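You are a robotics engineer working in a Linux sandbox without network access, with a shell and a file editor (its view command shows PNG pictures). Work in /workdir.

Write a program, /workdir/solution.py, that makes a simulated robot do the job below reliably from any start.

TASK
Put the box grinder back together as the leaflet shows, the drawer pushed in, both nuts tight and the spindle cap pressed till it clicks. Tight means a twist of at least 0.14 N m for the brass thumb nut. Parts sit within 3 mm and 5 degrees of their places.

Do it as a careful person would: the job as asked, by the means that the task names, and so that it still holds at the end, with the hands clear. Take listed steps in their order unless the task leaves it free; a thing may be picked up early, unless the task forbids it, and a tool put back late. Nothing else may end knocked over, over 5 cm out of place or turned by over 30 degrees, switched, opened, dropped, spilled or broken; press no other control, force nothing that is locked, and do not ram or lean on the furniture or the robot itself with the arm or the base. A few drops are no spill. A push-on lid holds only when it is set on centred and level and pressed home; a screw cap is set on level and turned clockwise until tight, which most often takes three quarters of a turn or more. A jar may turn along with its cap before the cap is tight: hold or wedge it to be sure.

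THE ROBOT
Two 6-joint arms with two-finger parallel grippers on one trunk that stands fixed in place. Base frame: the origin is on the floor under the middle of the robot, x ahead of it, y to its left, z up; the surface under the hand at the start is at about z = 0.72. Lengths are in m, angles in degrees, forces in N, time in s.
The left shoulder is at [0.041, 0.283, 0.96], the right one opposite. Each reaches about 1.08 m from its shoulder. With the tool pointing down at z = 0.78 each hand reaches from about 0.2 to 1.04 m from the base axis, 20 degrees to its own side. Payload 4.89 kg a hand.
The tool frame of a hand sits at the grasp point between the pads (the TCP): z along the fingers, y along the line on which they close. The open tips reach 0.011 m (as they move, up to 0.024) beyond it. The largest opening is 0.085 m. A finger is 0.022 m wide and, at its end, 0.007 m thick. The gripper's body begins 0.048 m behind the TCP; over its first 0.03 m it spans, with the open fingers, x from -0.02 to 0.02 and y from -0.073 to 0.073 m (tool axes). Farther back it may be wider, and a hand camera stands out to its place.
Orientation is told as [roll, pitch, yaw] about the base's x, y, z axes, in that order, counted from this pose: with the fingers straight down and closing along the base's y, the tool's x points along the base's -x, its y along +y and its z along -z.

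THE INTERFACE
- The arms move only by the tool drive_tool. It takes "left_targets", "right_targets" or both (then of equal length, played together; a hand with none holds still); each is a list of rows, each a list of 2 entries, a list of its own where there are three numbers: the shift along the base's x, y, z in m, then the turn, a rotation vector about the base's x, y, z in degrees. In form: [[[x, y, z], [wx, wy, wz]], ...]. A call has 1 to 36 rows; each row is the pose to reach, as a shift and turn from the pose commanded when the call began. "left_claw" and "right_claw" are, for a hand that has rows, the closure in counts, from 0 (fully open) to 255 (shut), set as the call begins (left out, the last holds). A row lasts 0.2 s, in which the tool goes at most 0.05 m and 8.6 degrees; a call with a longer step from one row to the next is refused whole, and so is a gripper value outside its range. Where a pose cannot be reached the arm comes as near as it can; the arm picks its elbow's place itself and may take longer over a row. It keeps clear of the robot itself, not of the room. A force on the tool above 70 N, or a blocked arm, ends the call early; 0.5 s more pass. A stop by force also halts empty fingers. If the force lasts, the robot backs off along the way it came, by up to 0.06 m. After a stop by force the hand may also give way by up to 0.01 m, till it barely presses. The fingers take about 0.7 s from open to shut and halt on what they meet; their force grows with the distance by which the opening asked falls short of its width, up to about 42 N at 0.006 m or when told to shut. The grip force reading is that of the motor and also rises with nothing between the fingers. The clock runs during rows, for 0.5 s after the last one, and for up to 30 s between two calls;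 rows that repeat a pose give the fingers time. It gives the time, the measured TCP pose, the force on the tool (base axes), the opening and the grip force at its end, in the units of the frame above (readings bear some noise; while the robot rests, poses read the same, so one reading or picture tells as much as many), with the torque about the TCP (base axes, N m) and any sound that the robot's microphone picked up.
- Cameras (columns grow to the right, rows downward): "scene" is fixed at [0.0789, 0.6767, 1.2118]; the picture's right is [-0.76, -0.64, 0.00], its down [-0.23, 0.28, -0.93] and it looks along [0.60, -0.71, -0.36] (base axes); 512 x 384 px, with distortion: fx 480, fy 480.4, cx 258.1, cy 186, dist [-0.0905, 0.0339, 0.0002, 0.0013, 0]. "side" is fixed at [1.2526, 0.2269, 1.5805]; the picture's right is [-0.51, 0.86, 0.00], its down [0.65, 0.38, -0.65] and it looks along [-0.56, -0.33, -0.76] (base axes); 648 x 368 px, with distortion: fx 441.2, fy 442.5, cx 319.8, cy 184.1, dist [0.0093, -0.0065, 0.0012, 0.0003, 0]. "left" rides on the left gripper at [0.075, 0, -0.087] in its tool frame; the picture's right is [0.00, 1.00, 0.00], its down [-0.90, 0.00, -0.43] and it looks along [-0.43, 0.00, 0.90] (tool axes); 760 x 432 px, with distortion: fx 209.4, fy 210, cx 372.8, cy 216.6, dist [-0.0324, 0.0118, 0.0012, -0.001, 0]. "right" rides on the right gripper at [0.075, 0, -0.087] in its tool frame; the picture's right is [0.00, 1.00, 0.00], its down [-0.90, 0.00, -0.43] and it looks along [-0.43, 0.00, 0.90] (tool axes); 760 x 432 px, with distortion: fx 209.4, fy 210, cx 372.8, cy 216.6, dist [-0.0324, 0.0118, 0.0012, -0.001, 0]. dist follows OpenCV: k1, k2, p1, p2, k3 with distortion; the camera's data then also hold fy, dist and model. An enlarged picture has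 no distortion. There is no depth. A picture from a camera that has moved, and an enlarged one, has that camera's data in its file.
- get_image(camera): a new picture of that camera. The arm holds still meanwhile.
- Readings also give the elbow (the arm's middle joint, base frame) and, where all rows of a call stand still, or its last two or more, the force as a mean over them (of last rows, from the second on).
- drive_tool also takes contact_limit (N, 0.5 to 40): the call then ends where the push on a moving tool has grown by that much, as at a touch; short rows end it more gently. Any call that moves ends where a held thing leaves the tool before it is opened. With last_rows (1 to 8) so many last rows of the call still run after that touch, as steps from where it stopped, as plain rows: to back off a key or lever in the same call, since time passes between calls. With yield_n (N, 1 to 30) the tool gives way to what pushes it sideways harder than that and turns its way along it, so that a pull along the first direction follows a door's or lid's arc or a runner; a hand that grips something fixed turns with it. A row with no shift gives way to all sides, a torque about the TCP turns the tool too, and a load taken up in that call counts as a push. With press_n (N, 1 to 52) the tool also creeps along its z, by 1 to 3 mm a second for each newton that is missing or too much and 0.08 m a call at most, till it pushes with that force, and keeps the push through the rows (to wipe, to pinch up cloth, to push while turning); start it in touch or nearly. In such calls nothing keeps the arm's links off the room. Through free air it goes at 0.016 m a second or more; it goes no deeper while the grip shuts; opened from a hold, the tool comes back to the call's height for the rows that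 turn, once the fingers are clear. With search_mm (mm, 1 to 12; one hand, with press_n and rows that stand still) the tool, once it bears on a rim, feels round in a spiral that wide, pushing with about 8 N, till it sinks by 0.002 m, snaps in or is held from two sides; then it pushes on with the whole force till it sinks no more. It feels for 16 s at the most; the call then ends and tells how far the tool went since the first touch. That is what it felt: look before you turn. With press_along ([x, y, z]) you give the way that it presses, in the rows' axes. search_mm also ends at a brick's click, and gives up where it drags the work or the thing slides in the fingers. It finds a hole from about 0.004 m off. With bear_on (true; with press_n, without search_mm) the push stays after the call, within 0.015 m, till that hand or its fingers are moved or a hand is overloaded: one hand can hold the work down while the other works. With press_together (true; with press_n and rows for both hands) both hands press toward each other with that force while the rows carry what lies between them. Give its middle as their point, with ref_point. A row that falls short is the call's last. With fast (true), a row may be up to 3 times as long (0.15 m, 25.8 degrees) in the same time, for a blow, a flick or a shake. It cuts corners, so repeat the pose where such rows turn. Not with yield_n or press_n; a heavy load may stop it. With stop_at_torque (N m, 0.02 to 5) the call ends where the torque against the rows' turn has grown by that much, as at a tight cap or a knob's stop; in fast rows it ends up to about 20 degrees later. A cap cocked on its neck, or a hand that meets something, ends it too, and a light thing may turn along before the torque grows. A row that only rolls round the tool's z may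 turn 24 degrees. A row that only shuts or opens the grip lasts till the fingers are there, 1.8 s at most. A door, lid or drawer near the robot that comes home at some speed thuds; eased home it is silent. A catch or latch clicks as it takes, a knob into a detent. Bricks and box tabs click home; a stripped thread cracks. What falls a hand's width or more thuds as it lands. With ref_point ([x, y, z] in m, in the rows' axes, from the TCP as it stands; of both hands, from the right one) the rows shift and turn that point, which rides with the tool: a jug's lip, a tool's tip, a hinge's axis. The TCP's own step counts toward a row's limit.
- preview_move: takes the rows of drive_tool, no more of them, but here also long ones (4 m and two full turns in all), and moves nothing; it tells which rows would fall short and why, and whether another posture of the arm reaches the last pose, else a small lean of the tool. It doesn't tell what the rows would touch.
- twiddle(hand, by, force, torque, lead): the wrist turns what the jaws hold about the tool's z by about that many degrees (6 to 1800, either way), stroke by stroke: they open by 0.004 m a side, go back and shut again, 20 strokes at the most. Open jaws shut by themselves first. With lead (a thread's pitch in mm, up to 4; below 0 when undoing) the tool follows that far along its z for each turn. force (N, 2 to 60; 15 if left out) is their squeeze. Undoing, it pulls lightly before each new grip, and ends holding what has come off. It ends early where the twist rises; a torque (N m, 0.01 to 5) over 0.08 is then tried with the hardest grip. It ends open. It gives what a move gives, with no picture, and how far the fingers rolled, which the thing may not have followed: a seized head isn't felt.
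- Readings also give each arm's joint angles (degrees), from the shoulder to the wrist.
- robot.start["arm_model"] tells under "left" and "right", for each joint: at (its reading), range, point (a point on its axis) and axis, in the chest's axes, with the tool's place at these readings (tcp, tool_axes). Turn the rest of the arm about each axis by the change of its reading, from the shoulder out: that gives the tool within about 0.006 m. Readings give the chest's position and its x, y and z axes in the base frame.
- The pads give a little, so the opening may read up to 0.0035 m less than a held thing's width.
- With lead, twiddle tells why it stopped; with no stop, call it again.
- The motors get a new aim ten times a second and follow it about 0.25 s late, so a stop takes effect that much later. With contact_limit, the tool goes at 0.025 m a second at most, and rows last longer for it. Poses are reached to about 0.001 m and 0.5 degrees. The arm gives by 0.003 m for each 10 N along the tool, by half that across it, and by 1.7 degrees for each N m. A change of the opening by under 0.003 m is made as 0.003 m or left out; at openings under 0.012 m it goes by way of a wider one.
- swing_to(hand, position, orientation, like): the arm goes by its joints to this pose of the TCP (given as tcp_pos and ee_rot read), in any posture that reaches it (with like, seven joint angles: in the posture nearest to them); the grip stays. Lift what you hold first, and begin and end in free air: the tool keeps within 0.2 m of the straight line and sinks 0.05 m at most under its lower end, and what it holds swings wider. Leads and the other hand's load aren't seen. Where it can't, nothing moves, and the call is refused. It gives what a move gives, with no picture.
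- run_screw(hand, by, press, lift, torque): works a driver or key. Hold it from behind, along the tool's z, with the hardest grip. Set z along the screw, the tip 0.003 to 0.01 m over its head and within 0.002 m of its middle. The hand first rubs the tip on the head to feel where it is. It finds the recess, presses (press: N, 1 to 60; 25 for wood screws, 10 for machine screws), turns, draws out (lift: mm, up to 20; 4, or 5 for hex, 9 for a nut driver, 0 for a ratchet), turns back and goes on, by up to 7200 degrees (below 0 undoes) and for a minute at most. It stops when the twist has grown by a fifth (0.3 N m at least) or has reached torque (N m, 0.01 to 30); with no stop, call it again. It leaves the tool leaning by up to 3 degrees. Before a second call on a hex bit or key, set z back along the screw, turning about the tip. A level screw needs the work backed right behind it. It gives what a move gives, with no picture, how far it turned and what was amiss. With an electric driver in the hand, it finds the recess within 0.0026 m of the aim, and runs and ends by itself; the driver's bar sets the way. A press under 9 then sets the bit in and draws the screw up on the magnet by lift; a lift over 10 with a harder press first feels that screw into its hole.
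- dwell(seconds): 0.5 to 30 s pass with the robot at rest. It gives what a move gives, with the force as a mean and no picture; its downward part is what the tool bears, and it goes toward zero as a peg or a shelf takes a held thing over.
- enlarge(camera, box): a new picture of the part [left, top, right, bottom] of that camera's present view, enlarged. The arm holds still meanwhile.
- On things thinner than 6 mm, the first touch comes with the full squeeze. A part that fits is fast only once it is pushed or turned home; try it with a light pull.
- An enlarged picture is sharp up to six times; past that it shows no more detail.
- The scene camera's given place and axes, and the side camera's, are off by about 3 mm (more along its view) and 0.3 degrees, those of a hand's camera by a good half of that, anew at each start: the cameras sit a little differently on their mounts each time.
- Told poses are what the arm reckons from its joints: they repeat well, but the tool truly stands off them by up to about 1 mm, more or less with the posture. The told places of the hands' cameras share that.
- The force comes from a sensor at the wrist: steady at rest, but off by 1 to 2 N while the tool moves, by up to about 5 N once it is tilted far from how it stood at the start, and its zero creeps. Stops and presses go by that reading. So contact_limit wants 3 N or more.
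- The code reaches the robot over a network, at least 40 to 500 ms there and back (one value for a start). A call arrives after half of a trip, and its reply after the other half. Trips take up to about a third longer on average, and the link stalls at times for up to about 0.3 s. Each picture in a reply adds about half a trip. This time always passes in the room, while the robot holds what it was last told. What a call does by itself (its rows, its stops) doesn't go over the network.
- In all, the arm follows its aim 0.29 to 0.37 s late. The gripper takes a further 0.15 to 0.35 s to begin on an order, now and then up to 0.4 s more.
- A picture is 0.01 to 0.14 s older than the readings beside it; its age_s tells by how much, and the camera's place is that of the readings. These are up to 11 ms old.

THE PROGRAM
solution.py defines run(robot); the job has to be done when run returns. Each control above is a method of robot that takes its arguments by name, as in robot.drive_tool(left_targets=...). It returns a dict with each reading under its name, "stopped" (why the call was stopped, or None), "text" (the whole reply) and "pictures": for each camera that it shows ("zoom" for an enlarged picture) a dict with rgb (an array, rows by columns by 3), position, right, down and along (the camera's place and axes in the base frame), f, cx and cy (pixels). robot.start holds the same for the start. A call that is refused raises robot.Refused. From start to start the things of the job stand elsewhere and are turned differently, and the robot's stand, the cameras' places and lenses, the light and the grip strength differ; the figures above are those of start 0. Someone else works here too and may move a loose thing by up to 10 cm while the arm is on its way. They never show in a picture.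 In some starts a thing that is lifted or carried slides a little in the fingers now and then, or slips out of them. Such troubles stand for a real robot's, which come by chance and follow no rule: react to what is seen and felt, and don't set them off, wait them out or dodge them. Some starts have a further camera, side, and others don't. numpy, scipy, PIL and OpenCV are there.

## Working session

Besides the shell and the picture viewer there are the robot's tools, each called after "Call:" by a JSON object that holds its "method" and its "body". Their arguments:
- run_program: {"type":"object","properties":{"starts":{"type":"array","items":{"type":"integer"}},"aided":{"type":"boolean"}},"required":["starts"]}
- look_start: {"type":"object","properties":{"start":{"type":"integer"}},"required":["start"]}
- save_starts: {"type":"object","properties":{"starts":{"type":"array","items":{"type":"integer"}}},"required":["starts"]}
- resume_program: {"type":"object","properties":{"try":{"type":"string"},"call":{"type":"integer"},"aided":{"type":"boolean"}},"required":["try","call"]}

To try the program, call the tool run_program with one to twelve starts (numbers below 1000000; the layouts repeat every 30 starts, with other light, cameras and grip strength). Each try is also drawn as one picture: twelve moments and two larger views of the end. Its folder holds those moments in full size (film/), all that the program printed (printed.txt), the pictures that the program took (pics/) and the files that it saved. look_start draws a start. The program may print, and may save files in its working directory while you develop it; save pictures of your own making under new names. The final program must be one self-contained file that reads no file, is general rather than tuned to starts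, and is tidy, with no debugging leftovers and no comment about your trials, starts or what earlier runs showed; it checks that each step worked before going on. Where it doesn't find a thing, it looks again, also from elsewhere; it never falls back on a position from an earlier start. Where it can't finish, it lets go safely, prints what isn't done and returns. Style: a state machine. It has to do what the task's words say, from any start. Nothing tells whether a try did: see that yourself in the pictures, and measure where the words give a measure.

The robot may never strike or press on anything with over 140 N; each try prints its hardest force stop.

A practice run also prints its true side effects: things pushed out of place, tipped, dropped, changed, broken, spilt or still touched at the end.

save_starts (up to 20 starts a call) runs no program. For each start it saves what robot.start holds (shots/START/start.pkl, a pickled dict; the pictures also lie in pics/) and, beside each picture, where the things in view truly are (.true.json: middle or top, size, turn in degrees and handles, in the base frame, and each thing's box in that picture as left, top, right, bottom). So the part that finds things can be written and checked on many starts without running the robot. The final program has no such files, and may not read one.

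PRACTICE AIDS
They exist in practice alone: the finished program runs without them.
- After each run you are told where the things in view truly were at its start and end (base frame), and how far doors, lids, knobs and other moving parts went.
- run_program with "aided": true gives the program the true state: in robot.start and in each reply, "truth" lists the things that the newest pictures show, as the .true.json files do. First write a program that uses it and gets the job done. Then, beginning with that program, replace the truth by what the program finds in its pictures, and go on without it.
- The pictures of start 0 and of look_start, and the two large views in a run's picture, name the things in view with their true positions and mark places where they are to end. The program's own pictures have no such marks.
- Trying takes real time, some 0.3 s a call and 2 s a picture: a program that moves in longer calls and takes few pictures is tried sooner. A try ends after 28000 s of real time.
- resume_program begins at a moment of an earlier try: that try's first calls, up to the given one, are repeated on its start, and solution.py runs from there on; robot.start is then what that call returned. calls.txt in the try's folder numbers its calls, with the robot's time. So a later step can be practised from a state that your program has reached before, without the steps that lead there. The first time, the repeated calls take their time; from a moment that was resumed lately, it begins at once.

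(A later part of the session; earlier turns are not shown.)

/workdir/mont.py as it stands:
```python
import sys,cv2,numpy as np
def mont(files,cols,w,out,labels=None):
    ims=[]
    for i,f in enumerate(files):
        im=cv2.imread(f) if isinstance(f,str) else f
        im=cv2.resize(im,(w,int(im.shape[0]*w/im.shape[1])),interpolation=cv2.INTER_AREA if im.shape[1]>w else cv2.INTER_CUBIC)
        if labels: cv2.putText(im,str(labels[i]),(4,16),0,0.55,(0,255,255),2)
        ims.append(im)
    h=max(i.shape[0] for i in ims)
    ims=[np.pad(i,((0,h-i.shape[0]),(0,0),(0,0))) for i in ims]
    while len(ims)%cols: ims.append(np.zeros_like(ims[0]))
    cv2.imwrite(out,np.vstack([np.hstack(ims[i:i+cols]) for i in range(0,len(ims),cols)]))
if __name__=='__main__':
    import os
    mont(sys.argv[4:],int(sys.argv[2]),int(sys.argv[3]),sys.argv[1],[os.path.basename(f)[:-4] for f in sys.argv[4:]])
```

View /workdir/v/a.png

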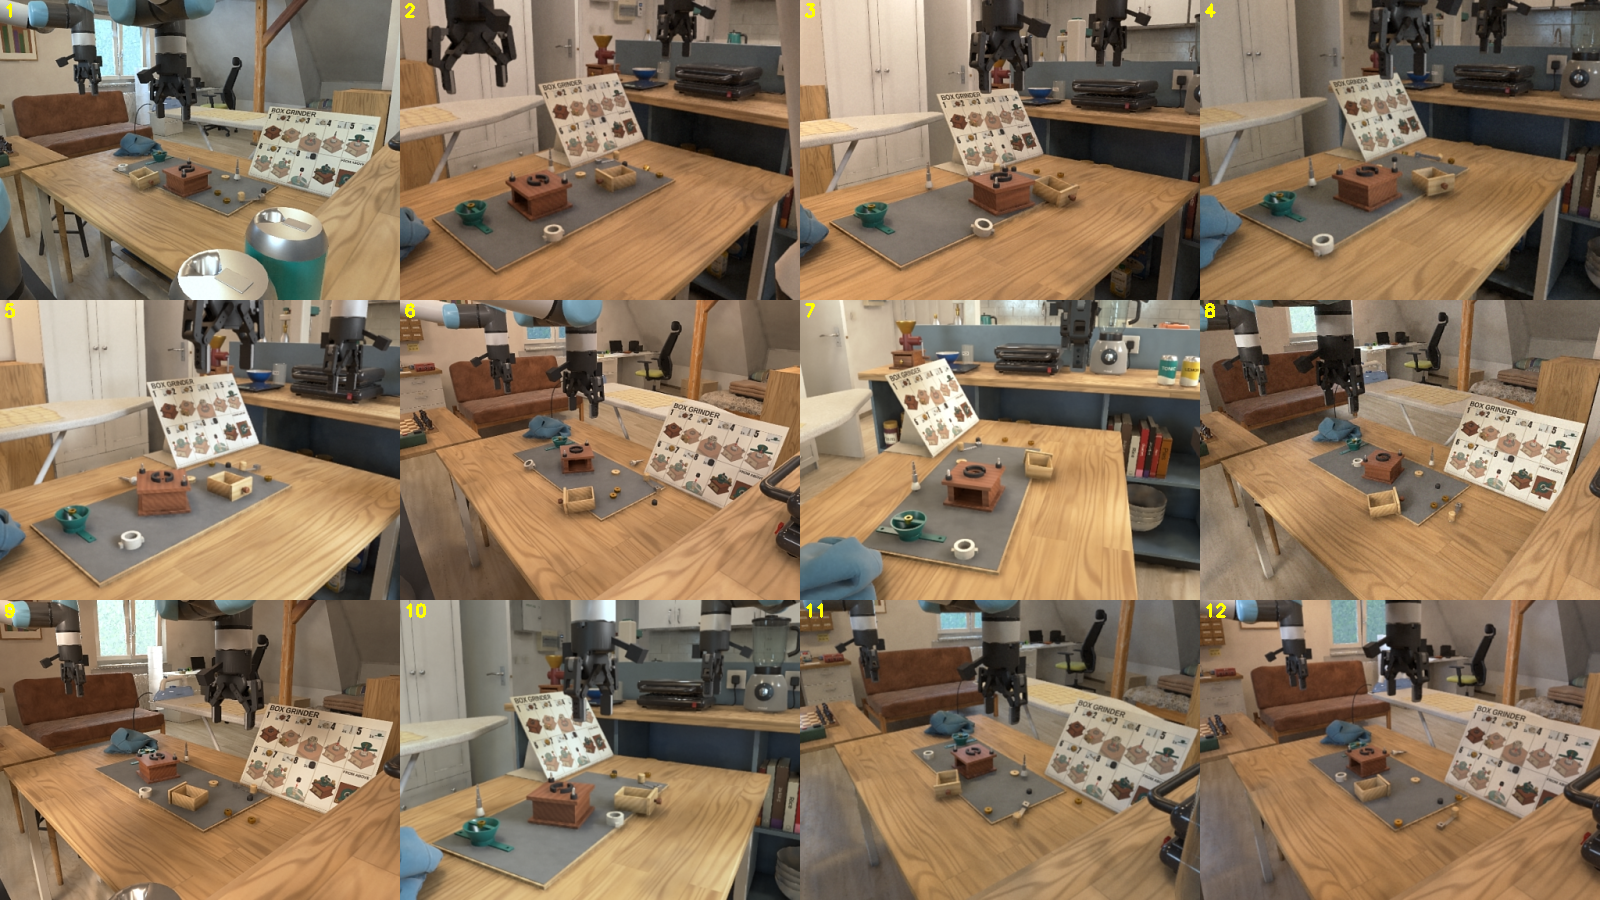

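View /workdir/v/b.png

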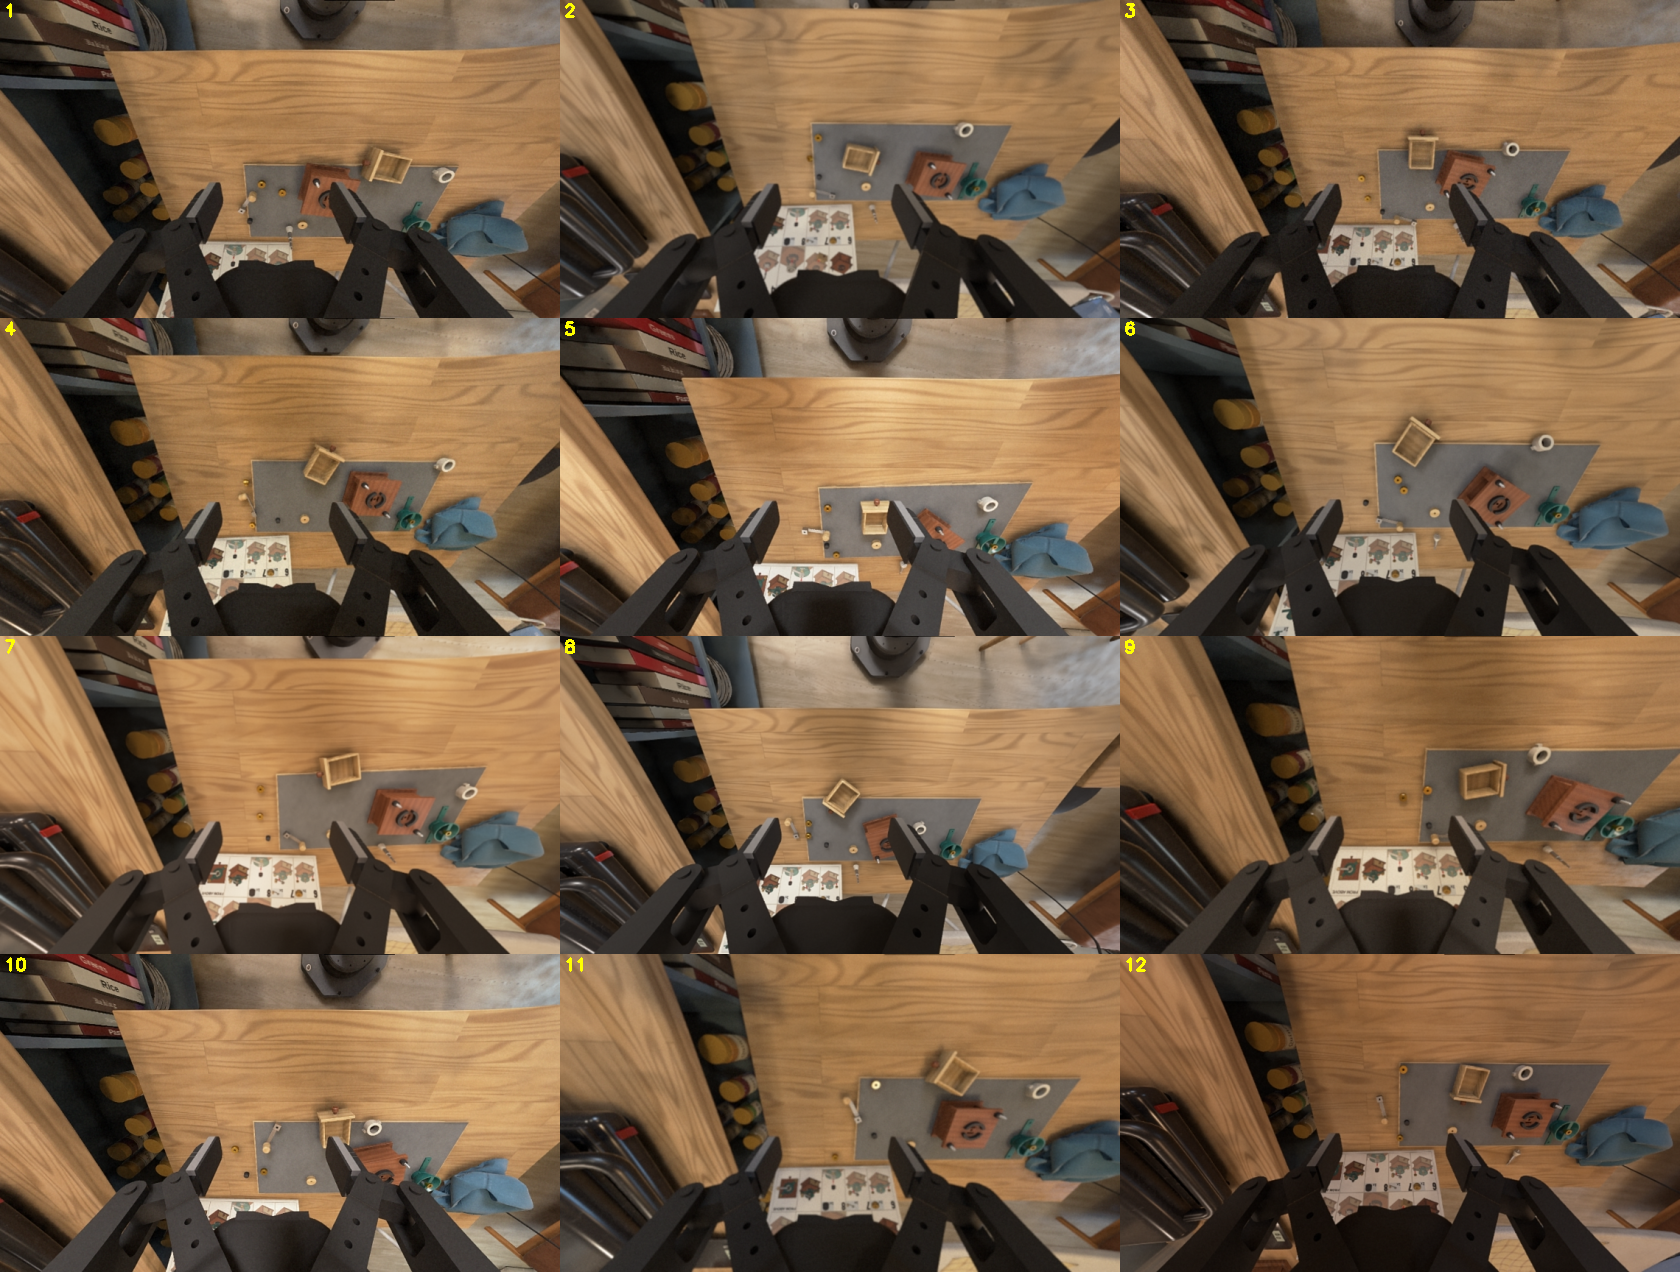

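```bash
cd /workdir; cat > solution.py <<'E'
def run(robot):
    for b in ([325,125,415,200],[405,135,500,215],[315,185,405,260],[390,200,490,280]):
        r=robot.enlarge(camera='scene', box=b)
E
```

```text
(no output)
```

Call:
{"method": "run_program", "body": {"starts": [9]}}

```text
start 9: the program ran to its end; ended at 2 s after 4 calls; force stops 0; side effects: none; picture: runs/004_start9/film.png
truly, at the start (base frame, m): grinder box middle [0.755, 0.007, 0.775], turned 76.0 degrees; grounds drawer middle [0.691, -0.228, 0.751], turned -169.0 degrees; burr ring middle [0.628, -0.101, 0.739], turned -169.0 degrees; burr spindle middle [0.942, 0.062, 0.764], turned 81.0 degrees; grinder hopper middle [0.825, 0.175, 0.751], turned 0.0 degrees; grinder crank middle [0.883, -0.297, 0.744], turned -90.0 degrees; brass thumb nut middle [0.747, -0.432, 0.727], turned -48.0 degrees; brass thumb nut middle [0.722, -0.368, 0.736], turned 35.0 degrees; spindle cap middle [0.84, -0.352, 0.737], turned -25.0 degrees; sandwich press switch middle [0.67, -0.809, 0.928], turned to -7.0 degrees (shut -7.0, open 7.0)
truly, at the end (base frame, m): grinder box middle [0.755, 0.007, 0.775], turned 76.0 degrees; grounds drawer middle [0.691, -0.228, 0.751], turned -169.0 degrees; burr ring middle [0.628, -0.101, 0.739], turned -169.0 degrees; burr spindle middle [0.942, 0.062, 0.764], turned 81.0 degrees; grinder hopper middle [0.825, 0.175, 0.751], turned 0.0 degrees; grinder crank middle [0.883, -0.297, 0.744], turned -90.0 degrees; brass thumb nut middle [0.747, -0.432, 0.727], turned -48.0 degrees; brass thumb nut middle [0.722, -0.368, 0.736], turned 35.0 degrees; spindle cap middle [0.84, -0.352, 0.737], turned -25.0 degrees; sandwich press switch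 middle [0.67, -0.809, 0.928], turned to -7.0 degrees (shut -7.0, open 7.0)
truly, parts that move: sandwich press switch turns from -7 (shut) to 7 (open) degrees: -7 at the start, -7 to -7 on the way, -7 at the end
```

```bash
cd /workdir; d=$(ls -d runs/*_start9 | tail -1); python3 mont.py v/a.png 2 800 $d/pics/00[1-4]_zoom.png
```

```text
(no output)
```

View /workdir/v/a.png

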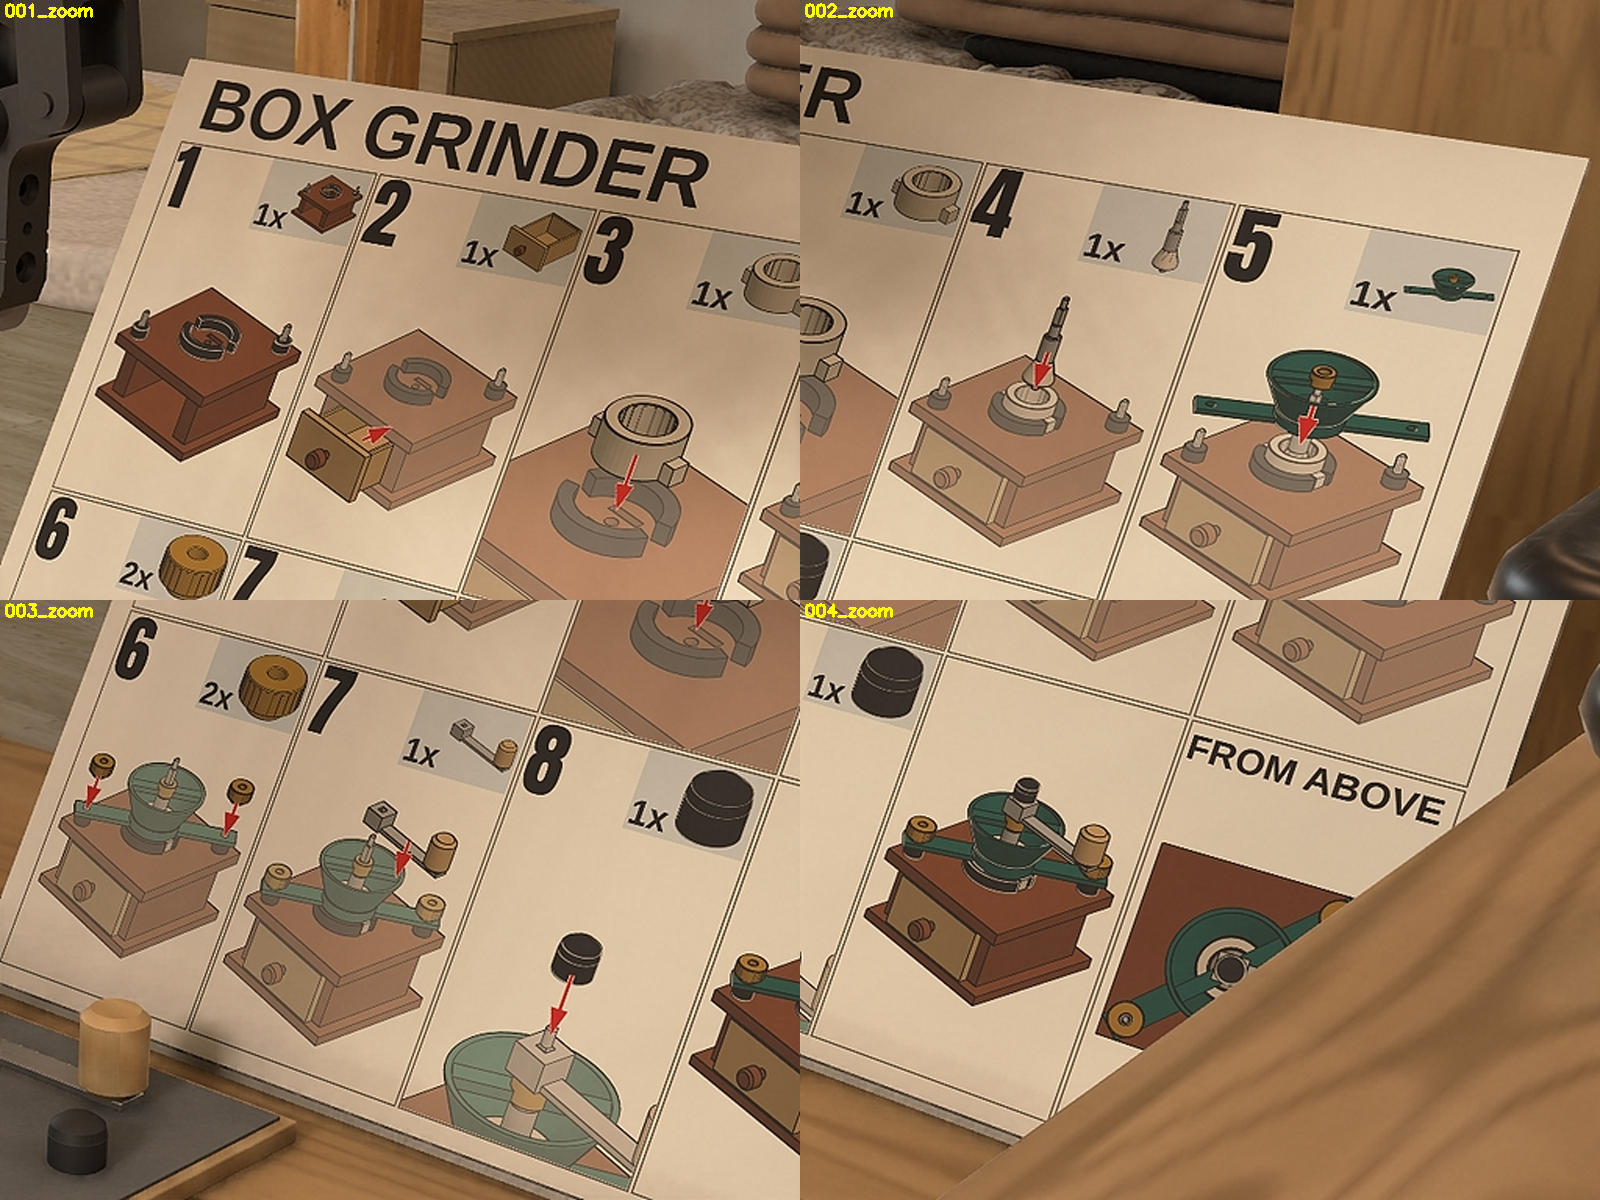

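```bash
mkdir -p /workdir/src /workdir/exp; cd /workdir
cat > exp/lib0.py <<'E'
import numpy as np, cv2, time, pickle
from scipy.spatial.transform import Rotation as Rot
DOWN=np.diag([-1.,1,-1])
def rv(v): return Rot.from_rotvec(np.radians(np.asarray(v,float))).as_matrix()
def rotvec(R): return np.degrees(Rot.from_matrix(R).as_rotvec())
def Rz(a): return rv([0,0,a])
def ee2R(e): return Rot.from_euler('xyz',e,degrees=True).as_matrix()@DOWN
CAMP=np.array([.075,0,-.087]); CAMR=np.array([[0,1,0],[-.9026,0,-.4305],[-.4305,0,.9026]]).T
class B:
    def __init__(s,robot): s.r=robot; s.last=robot.start; s.n=0; s.log=[]
    def pose(s,h): return np.array(s.last[h+'_tcp_pos']),ee2R(s.last[h+'_ee_rot'])
    def call(s,name,**k):
        t=time.time(); r=getattr(s.r,name)(**k)
        if 'left_tcp_pos' in r: s.last=r
        return r
    def go(s,h,p,R=None,step=.04,claw=None,hold=0,**k):
        p0,R0=s.pose(h); R=R0 if R is None else R
        d=np.array(p)-p0; w=rotvec(R@R0.T)
        n=int(max(1,np.ceil(np.linalg.norm(d)/step),np.ceil(np.linalg.norm(w)/8)))
        if n+hold>36:
            s.go(h,p0+d/2,rv(w/2)@R0,step,claw,**k); return s.go(h,p,R,step,claw,hold,**k)
        rows=[[(d*i/n).tolist(),(w*i/n).tolist()] for i in list(range(1,n+1))+[n]*hold]
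        if claw is not None: k[h+'_claw']=int(claw)
        r=s.call('drive_tool',**{h+'_targets':rows},**k)
        return r
    def grip(s,h,claw,n=5):
        return s.call('drive_tool',**{h+'_targets':[[[0,0,0],[0,0,0]]]*n,h+'_claw':int(claw)})
    def view_pose(s,target,dist,yaw,pitch=0,off=0):
        R=Rz(yaw)@rv([0,pitch,0])@DOWN
        ray=R@CAMR@rv([off,0,0])@np.array([0,0,1.])
        return np.array(target)-ray*dist-R@CAMP,R
    def zoom(s,h,target,half,tag=''):
        p,R=s.pose(h); c=(R@CAMR).T@(np.array(target)-p-R@CAMP)
        cam=s.r.start['pictures'][h] if not hasattr(s,'cam') else s.cam[h]
        u=cam['cx']+cam['f']*c[0]/c[2]; v=cam['cy']+cam['f']*c[1]/c[2]
        hh=max(36,cam['f']*half/c[2]); hw=hh*760/432
        box=[int(max(0,u-hw)),int(max(0,v-hh)),int(min(760,u+hw)),int(min(432,v+hh))]
        r=s.call('enlarge',camera=h,box=box)
        z=r['pictures']['zoom']; z=dict(z,tag=tag,hand=h,tcp=p,R=R,box=box,width=s.last[h+'_gripper_width'])
        s.log.append(z); return z
    def save(s,name='log.pkl'): pickle.dump(s.log,open(name,'wb'))
def things(r):
    T={}
    t=r['truth']
    return t
E
cat > exp/e1.py <<'E'
def run(robot):
    b=B(robot)
    print(str(robot.start['truth'])[:300])
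    t=time.time()
    p,R=b.view_pose([.755,.007,.80],.2,0,0,10)
    print(p)
    r=b.go('right',p,R)
    print(time.time()-t, r['text'], list(r.keys()), list(r['pictures']))
    t=time.time();z=b.zoom('right',[.755,.007,.80],.08); print(time.time()-t, b.last['text'])
    t=time.time();r=b.call('get_image',camera='right'); print(time.time()-t, list(r.keys()))
    t=time.time();r=b.call('preview_move',right_targets=[[[.3,0,0],[0,0,0]]]); print(time.time()-t, r)
    t=time.time();r=b.call('dwell',seconds=1); print(time.time()-t, r['text'])
    for c in (0,50,100,150,200,230,255):
        t=time.time();r=b.grip('right',c,1); print(c,r['right_gripper_width'],r['right_grasp_force'],r['time_s'],time.time()-t)
    b.save()
E
cat exp/lib0.py exp/e1.py > solution.py
```

```text
(no output)
```

Call:
{"method": "run_program", "body": {"starts": [9], "aided": true}}

```text
start 9: the program ran to its end; ended at 18 s after 12 calls; force stops 0; side effects: none; picture: runs/005_start9/film.png
truly, at the start (base frame, m): grinder box middle [0.755, 0.007, 0.775], turned 76.0 degrees; grounds drawer middle [0.691, -0.228, 0.751], turned -169.0 degrees; burr ring middle [0.628, -0.101, 0.739], turned -169.0 degrees; burr spindle middle [0.942, 0.062, 0.764], turned 81.0 degrees; grinder hopper middle [0.825, 0.175, 0.751], turned 0.0 degrees; grinder crank middle [0.883, -0.297, 0.744], turned -90.0 degrees; brass thumb nut middle [0.747, -0.432, 0.727], turned -48.0 degrees; brass thumb nut middle [0.722, -0.368, 0.736], turned 35.0 degrees; spindle cap middle [0.84, -0.352, 0.737], turned -25.0 degrees; sandwich press switch middle [0.67, -0.809, 0.928], turned to -7.0 degrees (shut -7.0, open 7.0)
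truly, at the end (base frame, m): grinder box middle [0.755, 0.007, 0.775], turned 76.0 degrees; grounds drawer middle [0.691, -0.228, 0.751], turned -169.0 degrees; burr ring middle [0.628, -0.101, 0.739], turned -169.0 degrees; burr spindle middle [0.942, 0.062, 0.764], turned 81.0 degrees; grinder hopper middle [0.825, 0.175, 0.751], turned 0.0 degrees; grinder crank middle [0.883, -0.297, 0.744], turned -90.0 degrees; brass thumb nut middle [0.747, -0.432, 0.727], turned -48.0 degrees; brass thumb nut middle [0.722, -0.368, 0.736], turned 35.0 degrees; spindle cap middle [0.84, -0.352, 0.737], turned -25.0 degrees; grey work board middle [0.765, -0.07, 0.73], turned -90.0 degrees; blue shorts middle [0.876, 0.383, 0.752], its own corners (two of the hem, then the upper outer ends) [[0.863, 0.337, 0.721], [0.989, 0.349, 0.721], [0.994, 0.457, 0.726], [0.863, 0.483, 0.723]], the middle of its top edge [0.953, 0.408, 0.721], 18% lying open
truly, parts that move: sandwich press switch turns from -7 (shut) to 7 (open) degrees: -7 at the start, -7 to -7 on the way, -7 at the end
1, 0.739], 'size': [0.052, 0.04, 0.02], 'yaw': -169.0, 'tilt': 0, 'foot_top_z': [0.729, 0.749]}, {'name': 'burr spindle', 'centre': [0.942, 0.062, 0.764], 'size': [0.024, 0.024, 0.087], 'yaw': 81.0, 'tilt': 0, 'foot_top_z': [0.72, 0.807]}, {'name': 'grinder hopper', 'centre': [0.825, 0.175, 0.751], 'size': [0.158, 0.076, 0.044], 'yaw': 0.0, 'tilt': 0, 'foot_top_z': [0.729, 0.773]}, {'name': 'grinder crank', 'centre': [0.883, -0.297, 0.744], 'size': [0.092, 0.022, 0.031], 'yaw': -90.0, 'tilt': 0, 'foot_top_z': [0.729, 0.76]}, {'name': 'brass thumb nut', 'centre': [0.747, -0.432, 0.727], 'size': [0.022, 0.022, 0.014], 'yaw': -48.0, 'tilt': 0, 'foot_top_z': [0.72, 0.734]}, {'name': 'brass thumb nut',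 'centre': [0.722, -0.368, 0.736], 'size': [0.022, 0.022, 0.014], 'yaw': 35.0, 'tilt': 0, 'foot_top_z': [0.729, 0.743]}, {'name': 'spindle cap', 'centre': [0.84, -0.352, 0.737], 'size': [0.018, 0.018, 0.016], 'yaw': -25.0, 'tilt': 0, 'foot_top_z': [0.729, 0.744]}, {'name': 'grey work board', 'centre': [0.765, -0.07, 0.73], 'size': [0.62, 0.3, 0.02], 'yaw': -90.0, 'tilt': 0, 'foot_top_z': [0.72, 0.74]}, {'name': 'blue shorts', 'centre': [0.876, 0.383, 0.752], 'corners': [[1.004, 0.347, 0.74], [0.937, 0.506, 0.73], [0.749, 0.413, 0.728], [0.814, 0.281, 0.747]], 'top_z': 0.831, 'own_corners': [[0.863, 0.337, 0.721], [0.989, 0.349, 0.721], [0.994, 0.457, 0.726], [0.863, 0.483, 0.723]], 'lies_open': 0.18, 'neck': [0.953, 0.408, 0.721]}], 'pictures': {}}
1.1545588970184326 time_s: 6.6
left_tcp_pos: [0.5383, 0.1569, 1.0425]
left_ee_rot: [0.0, 0.0, 0.0]
left_force: [0.1, 0.1, -0.4]
left_mean force: [0.18, 0.18, -0.37]
left_torque: [-0.03, 0.02, 0.0]
left_gripper_width: 0.0852
left_grasp_force: 0.1
left_joint angles: [14.6, 6.7, 0.0, 97.8, 104.5, 90.0, 14.6]
left_elbow: [0.1059, 0.4011, 1.382]
right_tcp_pos: [0.776, 0.007, 0.9052]
right_ee_rot: [0.0, -0.1, -0.1]
right_force: [-0.8, -0.8, 0.5]
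right_mean force: [-0.63, -0.6, 0.41]
right_torque: [0.12, -0.13, -0.01]
right_gripper_width: 0.0852
right_grasp_force: 0.1
right_joint angles: [21.6, 52.5, 0.0, 48.1, 100.6, 90.0, 21.6]
right_elbow: [0.3711, -0.2899, 1.219]
chest position: [0.0, 0.0002, 0.9599]
chest axes: [[1.0, 0.0, 0.0], [0.0, 1.0, 0.0], [0.0, 0.0, 1.0]]
0 0.0852 0.1 7.7 0.9318592548370361
50 0.0683 0.1 9.2 0.9579432010650635
100 0.0524 0.0 11.0 1.0705864429473877
150 0.0352 0.1 12.5 0.9618513584136963
200 0.018 0.0 14.3 1.2492311000823975
230 0.0083 0.1 16.0 1.0247137546539307
255 0.0 30.6 17.6 1.242938756942749
```

```bash
cd /workdir; ls runs/005_start9 runs/005_start9/pics; wc runs/005_start9/printed.txt; grep -v -E "^(left|chest|right_(tor|elb|joint|gr))" runs/005_start9/printed.txt | cut -c1-700 | head -40; cat runs/005_start9/calls.txt
```

```text
runs/005_start9:
calls.txt
film
film.png
log.pkl
pics
printed.txt
solution.py

runs/005_start9/pics:
000_left.json
000_left.png
000_right.json
000_right.png
000_scene.json
000_scene.png
000_side.json
000_side.png
002_zoom.json
002_zoom.png
003_right.json
003_right.png
  72  710 5634 runs/005_start9/printed.txt
[{'name': 'grinder box', 'centre': [0.755, 0.007, 0.775], 'size': [0.124, 0.124, 0.093], 'yaw': 76.0, 'tilt': 0, 'foot_top_z': [0.729, 0.822]}, {'name': 'grounds drawer', 'centre': [0.691, -0.228, 0.751], 'size': [0.084, 0.113, 0.045], 'yaw': -169.0, 'tilt': 0, 'foot_top_z': [0.729, 0.774]}, {'name'
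[0.77655502 0.007      0.9057286 ]
2.336972713470459 time_s: 3.4
right_tcp_pos: [0.7761, 0.0073, 0.9051]
right_ee_rot: [-0.1, 0.0, 0.0]
right_force: [-0.6, 0.2, 0.8]
right joints allow a turn about the tool's z of: [150.0, -190.0]
1.317500352859497 time_s: 3.4
right_tcp_pos: [0.7761, 0.0073, 0.9051]
right_ee_rot: [-0.1, 0.0, 0.0]
right_force: [-0.6, 0.2, 0.8]
right joints allow a turn about the tool's z of: [150.0, -190.0]
1.059264898300171 ['stopped', 'text', 'taken', 'truth', 'pictures']
0.38751983642578125 {'stopped': None, 'text': 'right hand would fall short: row 1 (row 1: joint 3 at its end (1 is at the shoulder); short by 0.217 m and 0.0 degrees; no clear posture reaches the last pose from here)', 'right hand would fall short': 'row 1 (row 1: joint 3 at its end (1 is at the shoulder); short by 0.217 m and 0.0 degrees; no clear posture reaches the last pose from here)', 'truth': [{'name': 'grinder box', 'centre': [0.755, 0.007, 0.775], 'size': [0.124, 0.124, 0.093], 'yaw': 76.0, 'tilt': 0, 'foot_top_z': [0.729, 0.822]}, {'name': 'grounds drawer', 'centre': [0.691, -0.228, 0.751], 'size': [0.084, 0.113, 0.045], 'yaw': -169.0, 'tilt': 0, 'foot_top_z': [0.729, 0.774]}, {'na
1.1545588970184326 time_s: 6.6
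right_tcp_pos: [0.776, 0.007, 0.9052]
right_ee_rot: [0.0, -0.1, -0.1]
right_force: [-0.8, -0.8, 0.5]
right_mean force: [-0.63, -0.6, 0.41]
0 0.0852 0.1 7.7 0.9318592548370361
50 0.0683 0.1 9.2 0.9579432010650635
100 0.0524 0.0 11.0 1.0705864429473877
150 0.0352 0.1 12.5 0.9618513584136963
200 0.018 0.0 14.3 1.2492311000823975
230 0.0083 0.1 16.0 1.0247137546539307
255 0.0 30.6 17.6 1.242938756942749
1 3.4 s drive_tool
2 3.8 s enlarge
3 4.2 s get_image
4 4.7 s preview_move
5 6.6 s dwell
6 7.7 s drive_tool
7 9.2 s drive_tool
8 11.0 s drive_tool
9 12.5 s drive_tool
10 14.3 s drive_tool
11 16.0 s drive_tool
12 17.6 s drive_tool
```

```bash
cd /workdir; cat > exp/e2.py <<'E'
def run(robot):
    b=B(robot)
    T={t['name']:np.array(t['centre']) for t in robot.start['truth'] if 'centre' in t}
    def views(h,name,half,dist,specs,c=None):
        c=T[name] if c is None else c
        for yaw,pitch,off in specs:
            p,R=b.view_pose(c,dist,yaw,pitch,off)
            p[2]=max(p[2],0.0)
            q,_=b.pose(h)
            b.go(h,[q[0],q[1],max(q[2],.93)])
            b.go(h,[p[0],p[1],max(p[2],.93)],R)
            r=b.go(h,p,R,hold=2)
            if r['stopped']: print(name,r['stopped'])
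            b.zoom(h,c,half,name)
    b.go('left',[.45,.45,1.05])
    S=[(0,0,25),(0,-30,0),(70,-30,0)]
    views('right','grinder box',.085,.25,[(0,0,25),(0,-30,0),(80,-30,0)])
    views('right','grinder box',.035,.17,[(0,0,25),(60,-20,0)],T['grinder box']+[0,0,.025])
    views('right','burr ring',.03,.18,S)
    views('right','grounds drawer',.065,.22,S)
    views('right','grinder crank',.04,.19,[(0,-10,15),(0,-25,0),(70,-25,0)])
    views('right','brass thumb nut',.02,.18,[(0,0,25),(0,-35,0)])
    views('right','spindle cap',.02,.18,[(0,0,25),(0,-35,0)])
    b.go('right',[.5,-.4,1.05],DOWN)
    views('left','grinder hopper',.06,.22,[(0,0,25),(-20,-30,0),(-70,-20,0)])
    views('left','burr spindle',.05,.24,[(-20,-15,10),(-30,-35,0)])
    b.save()
E
cat exp/lib0.py exp/e2.py > solution.py
```

```text
(no output)
```

Call:
{"method": "run_program", "body": {"starts": [9], "aided": true}}

```text
start 9: the program ran to its end; ended at 159 s after 94 calls; force stops 0; side effects: none; picture: runs/006_start9/film.png
truly, at the start (base frame, m): grinder box middle [0.755, 0.007, 0.775], turned 76.0 degrees; grounds drawer middle [0.691, -0.228, 0.751], turned -169.0 degrees; burr ring middle [0.628, -0.101, 0.739], turned -169.0 degrees; burr spindle middle [0.942, 0.062, 0.764], turned 81.0 degrees; grinder hopper middle [0.825, 0.175, 0.751], turned 0.0 degrees; grinder crank middle [0.883, -0.297, 0.744], turned -90.0 degrees; brass thumb nut middle [0.747, -0.432, 0.727], turned -48.0 degrees; brass thumb nut middle [0.722, -0.368, 0.736], turned 35.0 degrees; spindle cap middle [0.84, -0.352, 0.737], turned -25.0 degrees; sandwich press switch middle [0.67, -0.809, 0.928], turned to -7.0 degrees (shut -7.0, open 7.0)
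truly, at the end (base frame, m): grinder box middle [0.755, 0.007, 0.775], turned 76.0 degrees; grounds drawer middle [0.691, -0.228, 0.751], turned -169.0 degrees; burr ring middle [0.628, -0.101, 0.739], turned -169.0 degrees; burr spindle middle [0.942, 0.062, 0.764], turned 81.0 degrees; grinder hopper middle [0.825, 0.175, 0.751], turned 0.0 degrees; grinder crank middle [0.883, -0.297, 0.744], turned -90.0 degrees; brass thumb nut middle [0.747, -0.432, 0.727], turned -48.0 degrees; brass thumb nut middle [0.722, -0.368, 0.736], turned 35.0 degrees; spindle cap middle [0.84, -0.352, 0.737], turned -25.0 degrees; grey work board middle [0.765, -0.07, 0.73], turned -90.0 degrees; blue shorts middle [0.876, 0.383, 0.752], its own corners (two of the hem, then the upper outer ends) [[0.863, 0.337, 0.721], [0.989, 0.349, 0.721], [0.994, 0.457, 0.726], [0.863, 0.483, 0.723]], the middle of its top edge [0.953, 0.408, 0.721], 18% lying open
truly, parts that move: sandwich press switch turns from -7 (shut) to 7 (open) degrees: -7 at the start, -7 to -7 on the way, -7 at the end; kitchen scale tare button slides from 0 (shut) to 2 (open) mm: -0 at the start, -0 to -0 on the way, -0 at the end
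```

```bash
cd /workdir; d=$(ls -d runs/*_start9 | tail -1); f=($d/pics/*_zoom.png); python3 mont.py v/a.png 2 760 ${f[@]:0:6}; python3 mont.py v/b.png 2 760 ${f[@]:6:8};  python3 mont.py v/c.png 2 760 ${f[@]:14:10}
```

```text
(no output)
```

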